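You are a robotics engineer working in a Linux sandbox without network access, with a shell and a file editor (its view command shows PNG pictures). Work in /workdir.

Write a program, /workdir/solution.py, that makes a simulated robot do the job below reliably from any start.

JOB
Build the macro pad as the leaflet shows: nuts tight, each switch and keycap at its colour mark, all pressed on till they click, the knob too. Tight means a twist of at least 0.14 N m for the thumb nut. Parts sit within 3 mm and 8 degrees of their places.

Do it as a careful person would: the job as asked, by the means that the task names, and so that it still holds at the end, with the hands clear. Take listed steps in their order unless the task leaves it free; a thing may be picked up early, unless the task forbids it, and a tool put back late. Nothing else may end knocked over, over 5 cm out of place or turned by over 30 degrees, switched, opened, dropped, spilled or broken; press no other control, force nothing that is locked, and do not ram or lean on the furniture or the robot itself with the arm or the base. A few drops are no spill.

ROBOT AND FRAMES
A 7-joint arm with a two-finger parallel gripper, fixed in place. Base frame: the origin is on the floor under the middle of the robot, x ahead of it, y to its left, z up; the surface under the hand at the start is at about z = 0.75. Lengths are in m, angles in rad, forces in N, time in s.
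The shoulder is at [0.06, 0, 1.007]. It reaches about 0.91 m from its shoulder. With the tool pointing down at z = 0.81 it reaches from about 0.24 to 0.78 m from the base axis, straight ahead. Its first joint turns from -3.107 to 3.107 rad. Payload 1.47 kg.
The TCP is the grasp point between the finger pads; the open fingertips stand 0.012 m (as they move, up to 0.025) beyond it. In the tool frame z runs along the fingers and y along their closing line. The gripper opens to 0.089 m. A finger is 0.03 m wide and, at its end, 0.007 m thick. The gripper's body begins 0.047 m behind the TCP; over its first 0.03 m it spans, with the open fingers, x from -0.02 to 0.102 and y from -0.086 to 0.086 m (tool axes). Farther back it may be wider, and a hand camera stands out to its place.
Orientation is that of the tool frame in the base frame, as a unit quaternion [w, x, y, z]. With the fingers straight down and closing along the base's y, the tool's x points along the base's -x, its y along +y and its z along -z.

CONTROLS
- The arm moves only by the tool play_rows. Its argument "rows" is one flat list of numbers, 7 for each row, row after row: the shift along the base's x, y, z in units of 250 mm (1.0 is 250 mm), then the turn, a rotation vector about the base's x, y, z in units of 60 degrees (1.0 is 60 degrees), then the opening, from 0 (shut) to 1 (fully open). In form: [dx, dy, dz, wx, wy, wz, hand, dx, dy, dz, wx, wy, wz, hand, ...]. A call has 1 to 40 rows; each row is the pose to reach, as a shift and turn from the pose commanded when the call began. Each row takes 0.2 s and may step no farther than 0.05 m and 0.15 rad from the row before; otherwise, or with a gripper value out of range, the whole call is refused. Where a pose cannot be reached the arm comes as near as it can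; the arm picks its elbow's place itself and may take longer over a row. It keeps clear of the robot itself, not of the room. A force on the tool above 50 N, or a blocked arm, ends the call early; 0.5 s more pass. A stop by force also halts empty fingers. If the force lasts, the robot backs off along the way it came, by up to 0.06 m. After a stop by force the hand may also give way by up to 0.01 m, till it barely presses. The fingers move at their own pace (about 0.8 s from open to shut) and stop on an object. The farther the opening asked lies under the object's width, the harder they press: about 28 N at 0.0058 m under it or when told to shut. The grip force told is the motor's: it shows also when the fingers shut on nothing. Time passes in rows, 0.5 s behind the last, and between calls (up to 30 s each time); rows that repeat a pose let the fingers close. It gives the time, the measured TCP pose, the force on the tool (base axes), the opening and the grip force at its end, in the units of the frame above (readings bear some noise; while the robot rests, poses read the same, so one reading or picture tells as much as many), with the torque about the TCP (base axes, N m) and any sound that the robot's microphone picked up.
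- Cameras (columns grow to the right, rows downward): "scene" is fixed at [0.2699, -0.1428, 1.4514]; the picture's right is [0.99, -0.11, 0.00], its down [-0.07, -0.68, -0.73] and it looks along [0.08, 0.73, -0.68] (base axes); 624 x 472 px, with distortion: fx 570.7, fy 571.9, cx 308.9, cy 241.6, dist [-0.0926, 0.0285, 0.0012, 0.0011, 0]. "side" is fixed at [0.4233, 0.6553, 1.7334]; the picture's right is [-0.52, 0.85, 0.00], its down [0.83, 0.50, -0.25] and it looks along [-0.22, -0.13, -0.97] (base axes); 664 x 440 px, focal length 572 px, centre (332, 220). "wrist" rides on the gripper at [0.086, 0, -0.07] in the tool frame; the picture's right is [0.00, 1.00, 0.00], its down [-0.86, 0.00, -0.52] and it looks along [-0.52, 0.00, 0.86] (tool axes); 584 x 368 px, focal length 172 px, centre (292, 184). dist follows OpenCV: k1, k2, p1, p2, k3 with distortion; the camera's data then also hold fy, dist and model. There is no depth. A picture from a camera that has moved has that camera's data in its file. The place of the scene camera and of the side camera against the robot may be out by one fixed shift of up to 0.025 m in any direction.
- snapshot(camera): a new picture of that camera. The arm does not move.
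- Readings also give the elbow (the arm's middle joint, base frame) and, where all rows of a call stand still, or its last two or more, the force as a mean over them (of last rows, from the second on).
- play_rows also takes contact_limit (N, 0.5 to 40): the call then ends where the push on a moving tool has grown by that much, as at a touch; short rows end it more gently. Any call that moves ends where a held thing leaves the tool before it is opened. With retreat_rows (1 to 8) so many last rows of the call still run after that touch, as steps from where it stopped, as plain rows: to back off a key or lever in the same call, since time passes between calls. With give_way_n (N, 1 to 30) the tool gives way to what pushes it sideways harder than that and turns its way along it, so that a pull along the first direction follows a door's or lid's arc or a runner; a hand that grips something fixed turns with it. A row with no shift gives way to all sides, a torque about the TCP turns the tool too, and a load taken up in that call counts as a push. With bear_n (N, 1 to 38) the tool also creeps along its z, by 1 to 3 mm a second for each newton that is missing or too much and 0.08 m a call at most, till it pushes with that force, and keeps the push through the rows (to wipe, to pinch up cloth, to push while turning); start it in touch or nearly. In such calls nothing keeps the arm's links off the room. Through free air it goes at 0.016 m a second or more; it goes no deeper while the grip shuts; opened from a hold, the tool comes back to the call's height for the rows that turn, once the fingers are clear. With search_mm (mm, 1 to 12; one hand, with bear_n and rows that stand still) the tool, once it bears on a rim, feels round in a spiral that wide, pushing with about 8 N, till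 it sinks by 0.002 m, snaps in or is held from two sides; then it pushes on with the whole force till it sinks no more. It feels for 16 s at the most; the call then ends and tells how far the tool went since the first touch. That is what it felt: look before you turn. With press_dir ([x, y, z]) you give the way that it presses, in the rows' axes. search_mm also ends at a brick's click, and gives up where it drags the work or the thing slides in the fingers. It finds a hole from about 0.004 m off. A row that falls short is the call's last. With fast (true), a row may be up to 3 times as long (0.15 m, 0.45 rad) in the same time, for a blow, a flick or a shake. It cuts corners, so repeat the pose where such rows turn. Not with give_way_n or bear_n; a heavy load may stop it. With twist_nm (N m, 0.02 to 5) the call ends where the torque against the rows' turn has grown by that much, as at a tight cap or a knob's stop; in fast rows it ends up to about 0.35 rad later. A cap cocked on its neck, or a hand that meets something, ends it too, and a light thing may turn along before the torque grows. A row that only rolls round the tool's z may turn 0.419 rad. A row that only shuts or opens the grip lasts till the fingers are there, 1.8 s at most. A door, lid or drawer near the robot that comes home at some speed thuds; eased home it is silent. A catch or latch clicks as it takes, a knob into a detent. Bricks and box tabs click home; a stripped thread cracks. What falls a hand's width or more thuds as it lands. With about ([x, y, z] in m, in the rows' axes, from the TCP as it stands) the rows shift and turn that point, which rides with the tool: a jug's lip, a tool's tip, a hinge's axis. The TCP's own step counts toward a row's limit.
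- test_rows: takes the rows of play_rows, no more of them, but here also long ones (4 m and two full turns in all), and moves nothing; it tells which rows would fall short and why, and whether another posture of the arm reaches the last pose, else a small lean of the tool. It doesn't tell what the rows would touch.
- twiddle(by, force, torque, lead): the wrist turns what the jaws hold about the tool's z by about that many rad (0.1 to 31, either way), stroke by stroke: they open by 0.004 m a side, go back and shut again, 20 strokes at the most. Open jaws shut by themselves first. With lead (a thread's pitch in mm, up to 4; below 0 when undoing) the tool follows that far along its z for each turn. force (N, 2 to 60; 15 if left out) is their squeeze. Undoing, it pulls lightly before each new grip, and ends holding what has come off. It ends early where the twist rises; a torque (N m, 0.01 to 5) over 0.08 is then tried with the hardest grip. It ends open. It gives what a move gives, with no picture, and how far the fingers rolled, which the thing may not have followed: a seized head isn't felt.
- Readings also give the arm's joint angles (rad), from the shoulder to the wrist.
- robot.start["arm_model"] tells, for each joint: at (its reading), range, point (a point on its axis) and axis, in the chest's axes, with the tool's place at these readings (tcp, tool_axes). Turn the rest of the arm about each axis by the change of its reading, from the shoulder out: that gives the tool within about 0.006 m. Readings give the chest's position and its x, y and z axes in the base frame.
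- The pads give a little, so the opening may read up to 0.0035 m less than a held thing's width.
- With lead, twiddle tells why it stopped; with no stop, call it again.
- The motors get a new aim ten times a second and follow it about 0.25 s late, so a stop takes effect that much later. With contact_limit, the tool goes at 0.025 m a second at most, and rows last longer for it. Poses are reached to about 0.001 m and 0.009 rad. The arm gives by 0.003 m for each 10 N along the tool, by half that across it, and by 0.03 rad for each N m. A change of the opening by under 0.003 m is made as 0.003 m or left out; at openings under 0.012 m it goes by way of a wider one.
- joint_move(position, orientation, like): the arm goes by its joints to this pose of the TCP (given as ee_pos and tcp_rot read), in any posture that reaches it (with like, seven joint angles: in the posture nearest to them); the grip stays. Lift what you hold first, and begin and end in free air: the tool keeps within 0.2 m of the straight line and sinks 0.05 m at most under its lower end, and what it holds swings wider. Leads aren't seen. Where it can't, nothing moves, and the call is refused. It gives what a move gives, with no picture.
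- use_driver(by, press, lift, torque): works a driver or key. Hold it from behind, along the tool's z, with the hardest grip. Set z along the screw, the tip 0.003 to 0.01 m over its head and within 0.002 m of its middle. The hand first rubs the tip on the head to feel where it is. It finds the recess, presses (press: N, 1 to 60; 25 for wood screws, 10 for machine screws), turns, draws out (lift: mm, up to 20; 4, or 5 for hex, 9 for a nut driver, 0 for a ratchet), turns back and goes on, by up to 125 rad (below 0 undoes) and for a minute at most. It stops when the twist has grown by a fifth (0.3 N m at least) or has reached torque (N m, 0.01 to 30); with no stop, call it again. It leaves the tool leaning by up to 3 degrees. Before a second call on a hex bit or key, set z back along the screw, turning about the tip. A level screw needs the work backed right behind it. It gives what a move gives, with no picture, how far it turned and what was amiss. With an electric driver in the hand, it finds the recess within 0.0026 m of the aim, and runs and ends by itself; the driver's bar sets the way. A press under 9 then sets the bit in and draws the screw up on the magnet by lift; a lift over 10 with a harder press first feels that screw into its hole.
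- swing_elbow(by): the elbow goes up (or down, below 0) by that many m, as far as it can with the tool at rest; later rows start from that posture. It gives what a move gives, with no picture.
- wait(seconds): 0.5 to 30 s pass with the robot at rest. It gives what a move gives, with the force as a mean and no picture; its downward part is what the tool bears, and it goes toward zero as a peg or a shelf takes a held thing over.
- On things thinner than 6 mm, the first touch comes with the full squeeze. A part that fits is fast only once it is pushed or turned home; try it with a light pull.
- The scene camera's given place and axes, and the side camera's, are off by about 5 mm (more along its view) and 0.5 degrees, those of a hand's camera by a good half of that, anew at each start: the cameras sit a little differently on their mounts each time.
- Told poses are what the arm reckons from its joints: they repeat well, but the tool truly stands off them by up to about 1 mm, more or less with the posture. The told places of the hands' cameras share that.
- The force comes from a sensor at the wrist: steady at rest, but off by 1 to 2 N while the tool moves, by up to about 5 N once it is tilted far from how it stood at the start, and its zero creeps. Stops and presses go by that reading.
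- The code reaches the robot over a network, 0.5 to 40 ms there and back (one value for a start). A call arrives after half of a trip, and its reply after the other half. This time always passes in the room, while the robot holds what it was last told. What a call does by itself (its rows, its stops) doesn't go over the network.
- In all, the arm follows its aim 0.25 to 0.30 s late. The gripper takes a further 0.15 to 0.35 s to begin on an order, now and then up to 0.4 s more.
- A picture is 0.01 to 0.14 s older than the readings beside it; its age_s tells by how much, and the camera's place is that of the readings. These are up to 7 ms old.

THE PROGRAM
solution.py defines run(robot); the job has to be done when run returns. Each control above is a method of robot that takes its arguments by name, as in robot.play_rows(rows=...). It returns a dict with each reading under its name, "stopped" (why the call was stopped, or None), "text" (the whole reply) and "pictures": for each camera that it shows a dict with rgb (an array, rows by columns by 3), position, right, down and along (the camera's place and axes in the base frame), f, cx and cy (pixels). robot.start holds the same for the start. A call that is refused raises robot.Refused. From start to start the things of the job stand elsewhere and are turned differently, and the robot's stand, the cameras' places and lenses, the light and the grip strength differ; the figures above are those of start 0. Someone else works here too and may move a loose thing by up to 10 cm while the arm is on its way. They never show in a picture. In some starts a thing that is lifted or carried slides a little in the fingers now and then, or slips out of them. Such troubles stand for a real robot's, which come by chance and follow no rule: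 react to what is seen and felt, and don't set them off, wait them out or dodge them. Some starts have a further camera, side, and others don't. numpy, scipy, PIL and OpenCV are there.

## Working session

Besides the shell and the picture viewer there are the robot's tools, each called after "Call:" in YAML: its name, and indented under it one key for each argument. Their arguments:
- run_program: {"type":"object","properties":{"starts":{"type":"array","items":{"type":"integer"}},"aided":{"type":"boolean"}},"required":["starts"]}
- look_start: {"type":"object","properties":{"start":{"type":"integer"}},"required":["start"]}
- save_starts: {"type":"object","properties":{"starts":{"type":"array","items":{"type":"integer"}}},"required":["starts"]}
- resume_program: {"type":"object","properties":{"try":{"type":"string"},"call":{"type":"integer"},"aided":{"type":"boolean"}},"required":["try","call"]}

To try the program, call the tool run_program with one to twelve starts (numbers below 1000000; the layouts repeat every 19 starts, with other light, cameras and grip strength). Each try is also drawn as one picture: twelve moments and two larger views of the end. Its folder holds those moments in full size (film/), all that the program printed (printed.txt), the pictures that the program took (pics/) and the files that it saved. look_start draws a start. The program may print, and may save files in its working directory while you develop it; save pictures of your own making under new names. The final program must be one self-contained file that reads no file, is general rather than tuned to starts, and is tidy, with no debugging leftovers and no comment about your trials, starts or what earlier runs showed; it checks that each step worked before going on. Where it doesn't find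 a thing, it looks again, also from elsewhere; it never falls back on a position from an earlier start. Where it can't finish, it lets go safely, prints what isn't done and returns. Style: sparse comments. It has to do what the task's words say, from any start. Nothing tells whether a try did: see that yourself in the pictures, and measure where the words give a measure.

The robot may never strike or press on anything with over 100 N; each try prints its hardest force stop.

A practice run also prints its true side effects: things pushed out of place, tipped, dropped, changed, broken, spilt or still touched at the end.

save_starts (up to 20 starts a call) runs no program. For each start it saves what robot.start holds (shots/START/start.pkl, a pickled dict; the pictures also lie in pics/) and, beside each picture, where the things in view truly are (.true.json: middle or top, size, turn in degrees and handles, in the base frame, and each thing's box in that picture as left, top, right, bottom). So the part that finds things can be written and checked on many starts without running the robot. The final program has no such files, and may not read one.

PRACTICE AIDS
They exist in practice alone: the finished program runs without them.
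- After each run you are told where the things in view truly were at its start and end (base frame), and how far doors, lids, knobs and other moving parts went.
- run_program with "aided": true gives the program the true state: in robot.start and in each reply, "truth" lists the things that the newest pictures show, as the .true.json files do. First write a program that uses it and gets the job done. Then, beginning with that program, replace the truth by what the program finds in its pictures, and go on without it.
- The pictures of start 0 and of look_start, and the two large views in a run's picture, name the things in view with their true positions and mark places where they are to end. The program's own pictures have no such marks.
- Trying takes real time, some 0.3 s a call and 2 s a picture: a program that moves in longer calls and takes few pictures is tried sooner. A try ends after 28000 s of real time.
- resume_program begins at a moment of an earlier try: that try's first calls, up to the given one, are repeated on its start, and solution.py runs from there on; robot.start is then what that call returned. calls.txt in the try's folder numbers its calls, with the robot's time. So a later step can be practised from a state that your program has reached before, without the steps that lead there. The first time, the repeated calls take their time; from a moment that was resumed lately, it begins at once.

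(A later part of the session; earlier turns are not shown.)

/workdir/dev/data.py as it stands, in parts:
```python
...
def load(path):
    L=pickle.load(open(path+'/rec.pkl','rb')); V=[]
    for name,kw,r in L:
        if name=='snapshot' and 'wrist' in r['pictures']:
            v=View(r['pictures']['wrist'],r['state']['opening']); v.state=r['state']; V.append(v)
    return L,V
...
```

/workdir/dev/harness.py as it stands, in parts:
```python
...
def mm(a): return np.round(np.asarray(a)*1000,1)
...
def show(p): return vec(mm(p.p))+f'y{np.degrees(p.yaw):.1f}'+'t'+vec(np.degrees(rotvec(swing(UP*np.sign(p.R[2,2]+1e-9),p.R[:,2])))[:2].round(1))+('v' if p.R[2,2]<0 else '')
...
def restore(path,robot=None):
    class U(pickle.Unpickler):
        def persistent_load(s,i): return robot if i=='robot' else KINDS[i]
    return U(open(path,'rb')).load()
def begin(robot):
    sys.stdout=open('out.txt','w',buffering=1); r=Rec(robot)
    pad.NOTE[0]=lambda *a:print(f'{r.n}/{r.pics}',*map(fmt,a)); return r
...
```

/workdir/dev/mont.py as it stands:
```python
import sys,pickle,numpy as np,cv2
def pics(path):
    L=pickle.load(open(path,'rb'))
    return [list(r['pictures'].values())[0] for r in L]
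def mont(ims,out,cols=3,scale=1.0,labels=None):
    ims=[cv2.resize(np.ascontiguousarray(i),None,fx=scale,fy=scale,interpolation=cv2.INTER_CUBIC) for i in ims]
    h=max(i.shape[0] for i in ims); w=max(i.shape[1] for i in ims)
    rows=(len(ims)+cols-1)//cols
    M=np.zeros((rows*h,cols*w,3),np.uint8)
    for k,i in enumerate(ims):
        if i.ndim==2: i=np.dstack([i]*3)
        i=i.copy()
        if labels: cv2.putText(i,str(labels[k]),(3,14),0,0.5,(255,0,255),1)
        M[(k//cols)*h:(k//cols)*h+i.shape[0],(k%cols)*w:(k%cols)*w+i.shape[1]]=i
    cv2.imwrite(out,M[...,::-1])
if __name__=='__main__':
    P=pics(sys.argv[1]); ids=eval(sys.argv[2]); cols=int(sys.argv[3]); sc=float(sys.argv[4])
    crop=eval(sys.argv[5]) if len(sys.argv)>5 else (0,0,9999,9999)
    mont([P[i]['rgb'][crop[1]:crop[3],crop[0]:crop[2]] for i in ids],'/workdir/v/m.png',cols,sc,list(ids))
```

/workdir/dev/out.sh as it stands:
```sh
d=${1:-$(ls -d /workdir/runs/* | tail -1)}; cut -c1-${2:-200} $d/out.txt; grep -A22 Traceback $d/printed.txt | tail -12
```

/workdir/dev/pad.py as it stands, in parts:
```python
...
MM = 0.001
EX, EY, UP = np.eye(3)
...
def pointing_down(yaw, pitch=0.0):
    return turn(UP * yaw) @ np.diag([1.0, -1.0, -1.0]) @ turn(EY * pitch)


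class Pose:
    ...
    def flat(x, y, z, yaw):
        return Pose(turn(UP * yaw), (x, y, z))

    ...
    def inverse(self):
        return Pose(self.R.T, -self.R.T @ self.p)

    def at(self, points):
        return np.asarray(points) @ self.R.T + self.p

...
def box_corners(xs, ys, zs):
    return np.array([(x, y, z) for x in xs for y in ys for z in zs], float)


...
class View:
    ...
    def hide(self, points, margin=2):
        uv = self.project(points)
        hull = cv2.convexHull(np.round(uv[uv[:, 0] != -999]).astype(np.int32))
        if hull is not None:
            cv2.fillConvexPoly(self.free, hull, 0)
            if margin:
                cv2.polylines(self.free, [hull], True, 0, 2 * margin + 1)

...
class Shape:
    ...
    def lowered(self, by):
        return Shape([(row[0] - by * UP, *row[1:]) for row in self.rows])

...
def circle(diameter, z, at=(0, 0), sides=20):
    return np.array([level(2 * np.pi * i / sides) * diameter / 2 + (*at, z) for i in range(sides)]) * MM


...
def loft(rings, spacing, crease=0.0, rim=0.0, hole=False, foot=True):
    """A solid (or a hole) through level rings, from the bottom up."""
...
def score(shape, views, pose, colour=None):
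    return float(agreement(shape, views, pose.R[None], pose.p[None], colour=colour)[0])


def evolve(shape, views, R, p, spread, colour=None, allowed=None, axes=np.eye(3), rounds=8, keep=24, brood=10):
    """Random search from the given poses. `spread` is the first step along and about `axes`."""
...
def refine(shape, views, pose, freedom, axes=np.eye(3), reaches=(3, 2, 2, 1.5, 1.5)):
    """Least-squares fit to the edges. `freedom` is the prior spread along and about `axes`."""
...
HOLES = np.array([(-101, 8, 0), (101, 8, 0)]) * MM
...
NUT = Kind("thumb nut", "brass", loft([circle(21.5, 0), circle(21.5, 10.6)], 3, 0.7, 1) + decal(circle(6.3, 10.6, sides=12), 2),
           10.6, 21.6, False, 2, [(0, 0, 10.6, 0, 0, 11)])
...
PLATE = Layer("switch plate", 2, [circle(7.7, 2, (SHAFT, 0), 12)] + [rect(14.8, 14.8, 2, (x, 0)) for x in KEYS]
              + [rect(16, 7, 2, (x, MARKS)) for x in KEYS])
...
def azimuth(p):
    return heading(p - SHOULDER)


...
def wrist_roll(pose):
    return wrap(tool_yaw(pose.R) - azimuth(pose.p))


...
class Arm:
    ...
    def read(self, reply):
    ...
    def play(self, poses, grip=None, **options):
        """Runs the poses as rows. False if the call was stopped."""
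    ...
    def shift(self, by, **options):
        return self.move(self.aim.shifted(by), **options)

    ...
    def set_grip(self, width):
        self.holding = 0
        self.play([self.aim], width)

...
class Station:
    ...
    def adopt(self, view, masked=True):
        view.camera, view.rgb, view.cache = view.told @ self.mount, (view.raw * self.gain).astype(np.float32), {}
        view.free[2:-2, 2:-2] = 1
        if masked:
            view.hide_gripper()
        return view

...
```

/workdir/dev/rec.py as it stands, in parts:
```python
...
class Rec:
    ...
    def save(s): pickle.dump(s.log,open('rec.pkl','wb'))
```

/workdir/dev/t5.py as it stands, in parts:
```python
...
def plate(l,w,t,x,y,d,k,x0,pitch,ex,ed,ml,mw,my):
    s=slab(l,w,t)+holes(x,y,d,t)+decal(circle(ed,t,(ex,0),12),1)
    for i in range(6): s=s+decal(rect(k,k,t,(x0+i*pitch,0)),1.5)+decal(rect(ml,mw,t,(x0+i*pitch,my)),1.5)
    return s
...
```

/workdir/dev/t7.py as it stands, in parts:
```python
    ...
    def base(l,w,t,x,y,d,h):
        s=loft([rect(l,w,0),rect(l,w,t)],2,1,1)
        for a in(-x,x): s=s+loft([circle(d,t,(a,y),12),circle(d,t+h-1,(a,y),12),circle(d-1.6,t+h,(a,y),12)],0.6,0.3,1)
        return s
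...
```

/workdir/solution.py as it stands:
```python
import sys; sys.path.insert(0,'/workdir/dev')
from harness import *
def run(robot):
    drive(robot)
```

View /workdir/v/m.png

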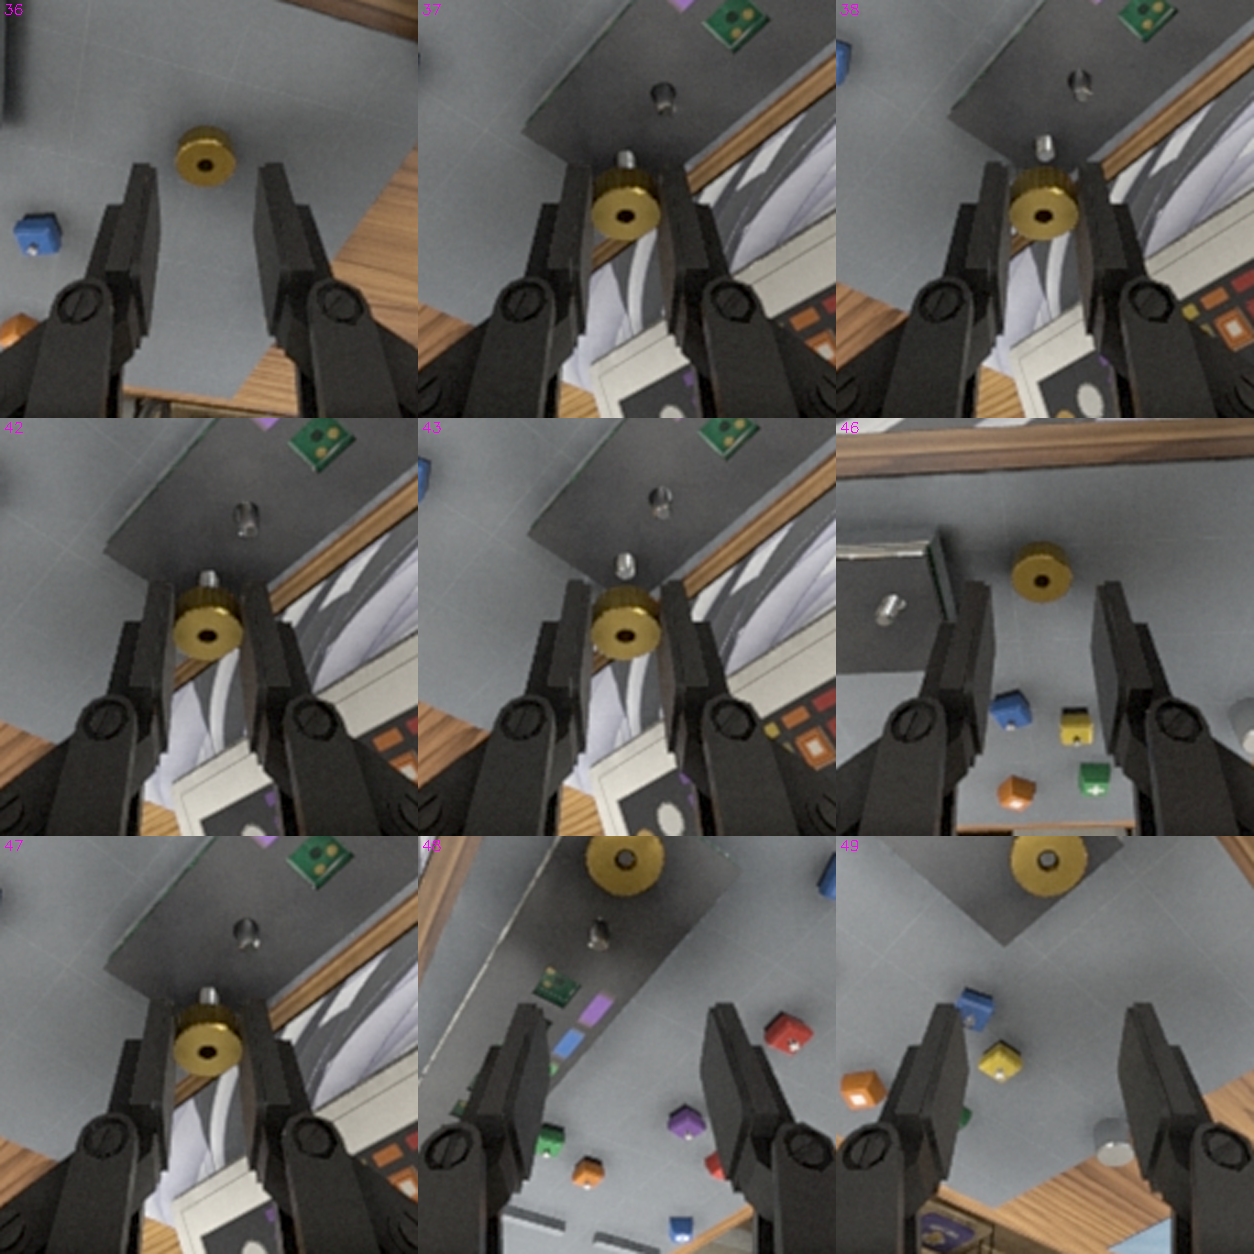

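```bash
cd /workdir && cat > dev/x1.py <<'E'
from harness import *
def go(robot):
    robot=begin(robot)
    job,_=restore('/workdir/runs/025_start31/ck_156.pkl',robot); arm=job.arm; arm.read(robot.start); arm.aim=arm.pose; arm.grip=0; arm.holding=arm.opening
    def st(t): print(t,'aim',show(arm.aim),'pose',show(arm.pose),'F',arm.force,'T',arm.torque[2],arm.opening,arm.stopped[:30])
    st('start')
    arm.shift(-8*MM*UP,step=0.0015,contact_limit=3); st('down')
    seat=arm.pose.p.copy(); roll=wrist_roll(arm.pose)
    def tool(a,z): return Pose(pointing_down(azimuth(seat)+a),seat+z*UP)
    z=-0.7*MM
    for k,(step,opts) in enumerate([(0.3,dict(twist_nm=0.19)),(0.3,{}),(0.15,dict(twist_nm=0.19)),(0.4,dict(twist_nm=0.19))]):
        for a,b in ((2.4,0.8),(0.8,-0.6),(-0.6,-2.0)):
            n=int(np.ceil((a-b)/step))
            arm.play([tool(x,z-0.8*MM*(2.4-x)/6.28) for x in np.linspace(a,b,n+1)[1:]],**opts); st(f'stroke{k} {b}')
        arm.set_grip(0.026); st('open')
        z-=0.56*MM
        for a,b in ((-2.0,-0.6),(-0.6,0.8),(0.8,2.4)):
            arm.play([tool(x,z) for x in np.linspace(a,b,6)[1:]]); st(f'back {b}')
        arm.set_grip(0); st('shut')
    robot.save()
E
printf "import sys; sys.path.insert(0,'/workdir/dev')\nfrom x1 import go\ndef run(robot):\n    go(robot)\n" > solution.py
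```

```text
(no output)
```

Call:
resume_program:
  try: "025_start31"
  call: 173

```text
start 31: the program ran to its end; ended at 323 s after 33 calls; force stops 0; side effects: macro nut0 is still touched; picture: runs/026_start31/film.png
truly, at the start (base frame, m): circuit board middle [0.269, 0.614, 0.773], turned -45.0 degrees; spacer frame middle [0.151, 0.52, 0.766], turned 142.0 degrees; switch plate middle [0.216, 0.569, 0.765], turned -45.0 degrees; thumb nut middle [0.583, 0.299, 0.761], turned 148.0 degrees; thumb nut middle [0.677, 0.298, 0.76], turned 150.0 degrees; red key switch middle [0.429, 0.32, 0.764], turned -132.0 degrees; orange key switch middle [0.336, 0.442, 0.764], turned -45.0 degrees; yellow key switch middle [0.513, 0.265, 0.764], turned -45.0 degrees; green key switch middle [0.373, 0.455, 0.764], turned 52.0 degrees; blue key switch middle [0.501, 0.298, 0.764], turned 65.0 degrees; purple key switch middle [0.372, 0.375, 0.764], turned 125.0 degrees; red keycap middle [0.322, 0.357, 0.761], turned -45.0 degrees; orange keycap middle [0.438, 0.241, 0.761], turned 100.0 degrees; yellow keycap middle [0.302, 0.302, 0.761], turned 3.0 degrees; green keycap middle [0.481, 0.218, 0.761], turned -139.0 degrees; blue keycap middle [0.243, 0.396, 0.761], turned 168.0 degrees
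truly, at the end (base frame, m): circuit board middle [0.46, 0.444, 0.779], turned -45.0 degrees; spacer frame middle [0.459, 0.446, 0.774], turned -45.0 degrees; switch plate middle [0.46, 0.444, 0.777], turned -45.0 degrees; thumb nut middle [0.536, 0.379, 0.786], turned -123.0 degrees; thumb nut middle [0.677, 0.298, 0.76], turned 149.0 degrees; red key switch middle [0.428, 0.32, 0.764], turned -132.0 degrees; orange key switch middle [0.336, 0.442, 0.764], turned -45.0 degrees; yellow key switch middle [0.513, 0.265, 0.764], turned -45.0 degrees; green key switch middle [0.373, 0.455, 0.764], turned 52.0 degrees; blue key switch middle [0.501, 0.298, 0.764], turned 65.0 degrees; purple key switch middle [0.372, 0.375, 0.764], turned 125.0 degrees; red keycap middle [0.322, 0.357, 0.761], turned -45.0 degrees; orange keycap middle [0.438, 0.241, 0.761], turned 100.0 degrees; yellow keycap middle [0.302, 0.302, 0.761], turned 3.0 degrees; green keycap middle [0.481, 0.218, 0.761], turned -139.0 degrees; blue keycap middle [0.243, 0.396, 0.761], turned 168.0 degrees
```

```bash
cd /workdir && bash dev/out.sh
```

```text
start aim [536.2 379.4 816.1]y175.8t[-0.2 0]v pose [536.2 379.4 816.1]y175.8t[-0.2 0]v F [0.2 0.4 0. ] T 0.0 0.0213 
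down aim [536.2 379.4 811.6]y175.8t[-0.2 0]v pose [536 379.5 811.6]y175.9t[-0.2 0]v F [ 0.2  0.5 -0.1] T 0.0 0.0213 stopped in row 5: the force on
stroke0 0.8 aim [536 379.5 810.7]y84.4t[0 0]v pose [536.4 379.8 811.3]y84.7t[0.2 -0.1]v F [ 1.5  2.5 -1.1] T 0.02 0.0213 
stroke0 -0.6 aim [536 379.5 810.5]y4.2t[0 0]v pose [536.5 379.4 811.1]y4.8t[0 -0.1]v F [-0.2  1.1  0.4] T -0.03 0.0213 
stroke0 -2.0 aim [536 379.5 810.3]y-76.0t[0 0]v pose [536.2 378.9 810.7]y-75.7t[0.2 0]v F [-0.3  0.2  0.3] T -0.01 0.0213 
open aim [536 379.5 810.3]y-76.0t[0 0]v pose [536.2 379 810.7]y-75.7t[0.1 0.1]v F [0.  0.3 0.2] T 0.0 0.0257 
back -0.6 aim [536 379.5 810.3]y4.2t[0 0]v pose [535.6 379.5 810.6]y4.6t[-0.1 -0.2]v F [ 0.4  0.4 -0.1] T -0.01 0.0257 
back 0.8 aim [536 379.5 810.3]y84.4t[0 0]v pose [535.5 379.9 810.8]y85.1t[0.1 -0.3]v F [0.2 0.1 0.3] T -0.01 0.0257 
back 2.4 aim [536 379.5 810.3]y176.1t[0 0]v pose [535.9 379.6 810.9]y176.9t[0.2 -0.1]v F [ 0.4  0.2 -0.1] T -0.01 0.0257 
shut aim [536 379.5 810.3]y176.1t[0 0]v pose [536.1 379.5 810.8]y176.3t[0.2 -0.1]v F [0.4 0.1 0. ] T 0.01 0.0219 
stroke1 0.8 aim [536 379.5 810.1]y84.4t[0 0]v pose [536.3 379.8 810.5]y84.7t[-0 -0.2]v F [ 0.3 -0.1  0.4] T 0.01 0.0219 
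stroke1 -0.6 aim [536 379.5 810]y4.2t[0 0]v pose [536.5 379.8 810.2]y4.4t[-0.2 -0]v F [0.2 0.  0. ] T -0.02 0.0219 
stroke1 -2.0 aim [536 379.5 809.8]y-76.0t[0 0]v pose [536.2 379.5 809.8]y-75.7t[-0 0.2]v F [0.1 0.4 0.3] T 0.0 0.0219 
open aim [536 379.5 809.8]y-76.0t[0 0]v pose [536.2 379.4 809.8]y-75.7t[-0 0.2]v F [ 0.1 -0.1  0.2] T 0.0 0.0259 
back -0.6 aim [536 379.5 809.8]y4.2t[0 0]v pose [536.9 378.7 810.6]y4.8t[-0.1 -0.3]v F [0.3 0.3 0. ] T 0.0 0.0259 
back 0.8 aim [536 379.5 809.8]y84.4t[0 0]v pose [535.6 380.1 810.6]y85.1t[0.1 -0.1]v F [0.5 0.  0.1] T 0.0 0.0259 
back 2.4 aim [536 379.5 809.8]y176.1t[0 0]v pose [536 379.2 809.9]y176.7t[0.1 -0]v F [-0.2  0.2  0. ] T 0.0 0.0259 
shut aim [536 379.5 809.8]y176.1t[0 0]v pose [536 379.5 810.1]y176.7t[0.1 -0]v F [-0.1  1.   0. ] T 0.02 0.0216 
stroke2 0.8 aim [536 379.5 809.6]y84.4t[0 0]v pose [536.2 379.9 809.6]y84.5t[0.2 -0.2]v F [1.4 2.7 0.1] T 0.02 0.0216 
stroke2 -0.6 aim [536 379.5 809.4]y4.2t[0 0]v pose [536.6 379.6 809.3]y4.4t[0 -0.1]v F [0.1 0.6 0.2] T 0.02 0.0216 
stroke2 -2.0 aim [536 379.5 809.2]y-76.0t[0 0]v pose [536.3 378.9 809]y-75.6t[-0 0.3]v F [-0.3  0.1  0.1] T -0.01 0.0216 
open aim [536 379.5 809.2]y-76.0t[0 0]v pose [536.3 378.9 809]y-75.6t[-0 0.3]v F [ 0.3  0.2 -0.1] T 0.0 0.0257 
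back -0.6 aim [536 379.5 809.2]y4.2t[0 0]v pose [536.3 378.9 809.8]y4.7t[-0.3 -0.2]v F [ 0.4  0.1 -0.1] T 0.0 0.0257 
back 0.8 aim [536 379.5 809.2]y84.4t[0 0]v pose [536.2 379.6 809.7]y84.9t[0.1 -0.2]v F [0.8 0.  0.2] T 0.0 0.0257 
back 2.4 aim [536 379.5 809.2]y176.1t[0 0]v pose [536.1 379.7 810.2]y176.8t[0.2 -0.1]v F [ 0.2  0.  -0.2] T 0.0 0.0257 
shut aim [536 379.5 809.2]y176.1t[0 0]v pose [536.2 379.3 808.9]y176.2t[0.2 -0.1]v F [ 0.3  0.3 -0.1] T 0.0 0.0216 
stroke3 0.8 aim [536 379.5 809]y84.4t[0 0]v pose [536.2 379.4 808.6]y84.6t[0.2 -0.1]v F [ 0.5  0.6 -0.1] T -0.02 0.0216 
stroke3 -0.6 aim [536 379.5 808.8]y4.2t[0 0]v pose [536.1 379.5 808.4]y4.6t[-0.2 -0]v F [ 0.4  0.6 -0.5] T -0.03 0.0216 
stroke3 -2.0 aim [536 379.5 808.7]y-76.0t[0 0]v pose [535.9 379.2 808]y-75.7t[-0 0.2]v F [-0.5  0.8 -2.2] T -0.01 0.0216 
open aim [536 379.5 808.7]y-76.0t[0 0]v pose [536.2 379.2 807.7]y-75.7t[0.1 0.3]v F [ 0.5  0.1 -0.3] T 0.0 0.0257 
back -0.6 aim [536 379.5 808.7]y4.2t[0 0]v pose [536.3 379.7 808.1]y4.4t[-0.2 -0.2]v F [ 0.3  0.1 -0.1] T 0.0 0.0257 
back 0.8 aim [536 379.5 808.7]y84.4t[0 0]v pose [536.2 379.2 809]y84.7t[-0 -0.5]v F [ 0.5  0.2 -0.3] T 0.01 0.0257 
back 2.4 aim [536 379.5 808.7]y176.1t[0 0]v pose [536.1 379.5 808.5]y176.7t[0.1 -0]v F [ 0.   0.4 -0.1] T 0.0 0.0257 
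shut aim [536 379.5 808.7]y176.1t[0 0]v pose [536.4 379.1 808.4]y176.2t[0 0.1]v F [ 0.3 -0.5 -0.1] T 0.01 0.0219 
```

```bash
cd /workdir/dev && cat > t12.py <<'E'
from data import *
from harness import restore,show,mm
L,V=load('/workdir/runs/025_start31')
job,_=restore('/workdir/runs/025_start31/ck_156.pkl')
print(show(job.base),[show(b) for b in job.bases],show(job.plate.pose))
for i in (37,38,42,43,47):
    v=job.adopt(V[i]); tool=v.tool
    held=Pose(np.diag([1.,-1,-1]),(0,0,0.022)); guess=tool@held; kind=NUT
    print(i,'H00',round(score(kind.shape,[v],guess,kind.colour),2),end=' ')
    for rock in (0,0.15):
        spread=np.array([2*MM,0,1.5*MM,0,rock,0])
        pose=evolve(kind.shape,[v],guess.R[None],guess.p[None],spread,kind.colour,lambda R,p:15*np.linalg.norm(p-guess.p,axis=1),tool.R,keep=12,brood=16)[0]
        pose=refine(kind.shape,[v],pose,spread/2+(0,0.3*MM,0,0,0,0),tool.R,(1.5,1.5))
        print(round(score(kind.shape,[v],pose,kind.colour),2),show(tool.inverse()@pose),end=' | ')
    v.hide(guess.at(NUT.hull),1)
    sh=PLATE.shape.lowered(-20*MM); base=Pose.flat(*job.plate.pose.p[:2],job.mat.p[2],job.plate.pose.yaw)
    shifts=box_corners(*[np.arange(-6,7,2)*MM]*2,(0,))
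    pose=evolve(sh,[v],np.tile(base.R,(len(shifts),1,1)),base.p+shifts,np.array([1.5,1.5,0,0,0,10])*MM,keep=12)[0]
    pose=refine(sh,[v],pose,np.array([1,1,0,0,0,5])*MM)
    print('plate',round(score(sh,[v],pose),2),mm(pose.at(HOLES[1])),end=' ')
    st=loft([circle(d,z,(0,0),12) for d,z in ((4.4,22),(4.4,29),(3,30))],1.5,0.3)
    p0=pose@Pose.flat(*HOLES[1],0); p=refine(st,[v],p0,np.array([1,1,0,0,0,0])*MM,reaches=(2,1.5,1.5))
    print('stud',round(score(st,[v],p),2),mm(p.p))
E
python3 t12.py
```

```text
[460.8 444.8 756]y-45.0t[0 0] ['[459 446.2 755.2]y-44.9t[0 0]', '[460.8 444.8 756]y-45.0t[0 0]'] [460.2 444.3 776]y-44.9t[0 0]
37 H00 0.59 0.61 [0.1 -0 21.7]y0.0t[-0 -0]v | 0.63 [-0.2 0 22]y0.0t[-0 -3.1]v | plate 0.73 [537.4 378.7 755.9] stud 0.06 [537.6 378.5 755.9]
38 H00 0.74 0.74 [0.1 -0.1 21.9]y-0.0t[0 -0]v | 0.74 [0.1 -0 22]y-0.0t[0 -0.8]v | plate 0.72 [537.3 378.6 755.9] stud 0.32 [537.  379.  755.9]
42 H00 0.54 0.66 [-0.1 -0 21.3]y0.0t[-0 -0]v | 0.68 [-0.4 0 21.6]y0.0t[-0 -3.7]v | plate 0.71 [537.6 378.6 755.9] stud 0.03 [537.6 378.6 755.9]
43 H00 0.69 0.75 [-0.3 -0 21.7]y-0.0t[0 0]v | 0.74 [-0.7 -0 22]y-0.0t[0 -2.9]v | plate 0.73 [537.7 378.4 755.9] stud 0.29 [537.8 378.9 755.9]
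47 H00 0.67 0.67 [0.1 0 21.8]y0.0t[0 -0]v | 0.7 [-0 0.1 21.9]y-0.0t[0 -3.3]v | plate 0.73 [537.6 378.5 755.9] stud 0.1 [537.6 378.3 755.9]
```

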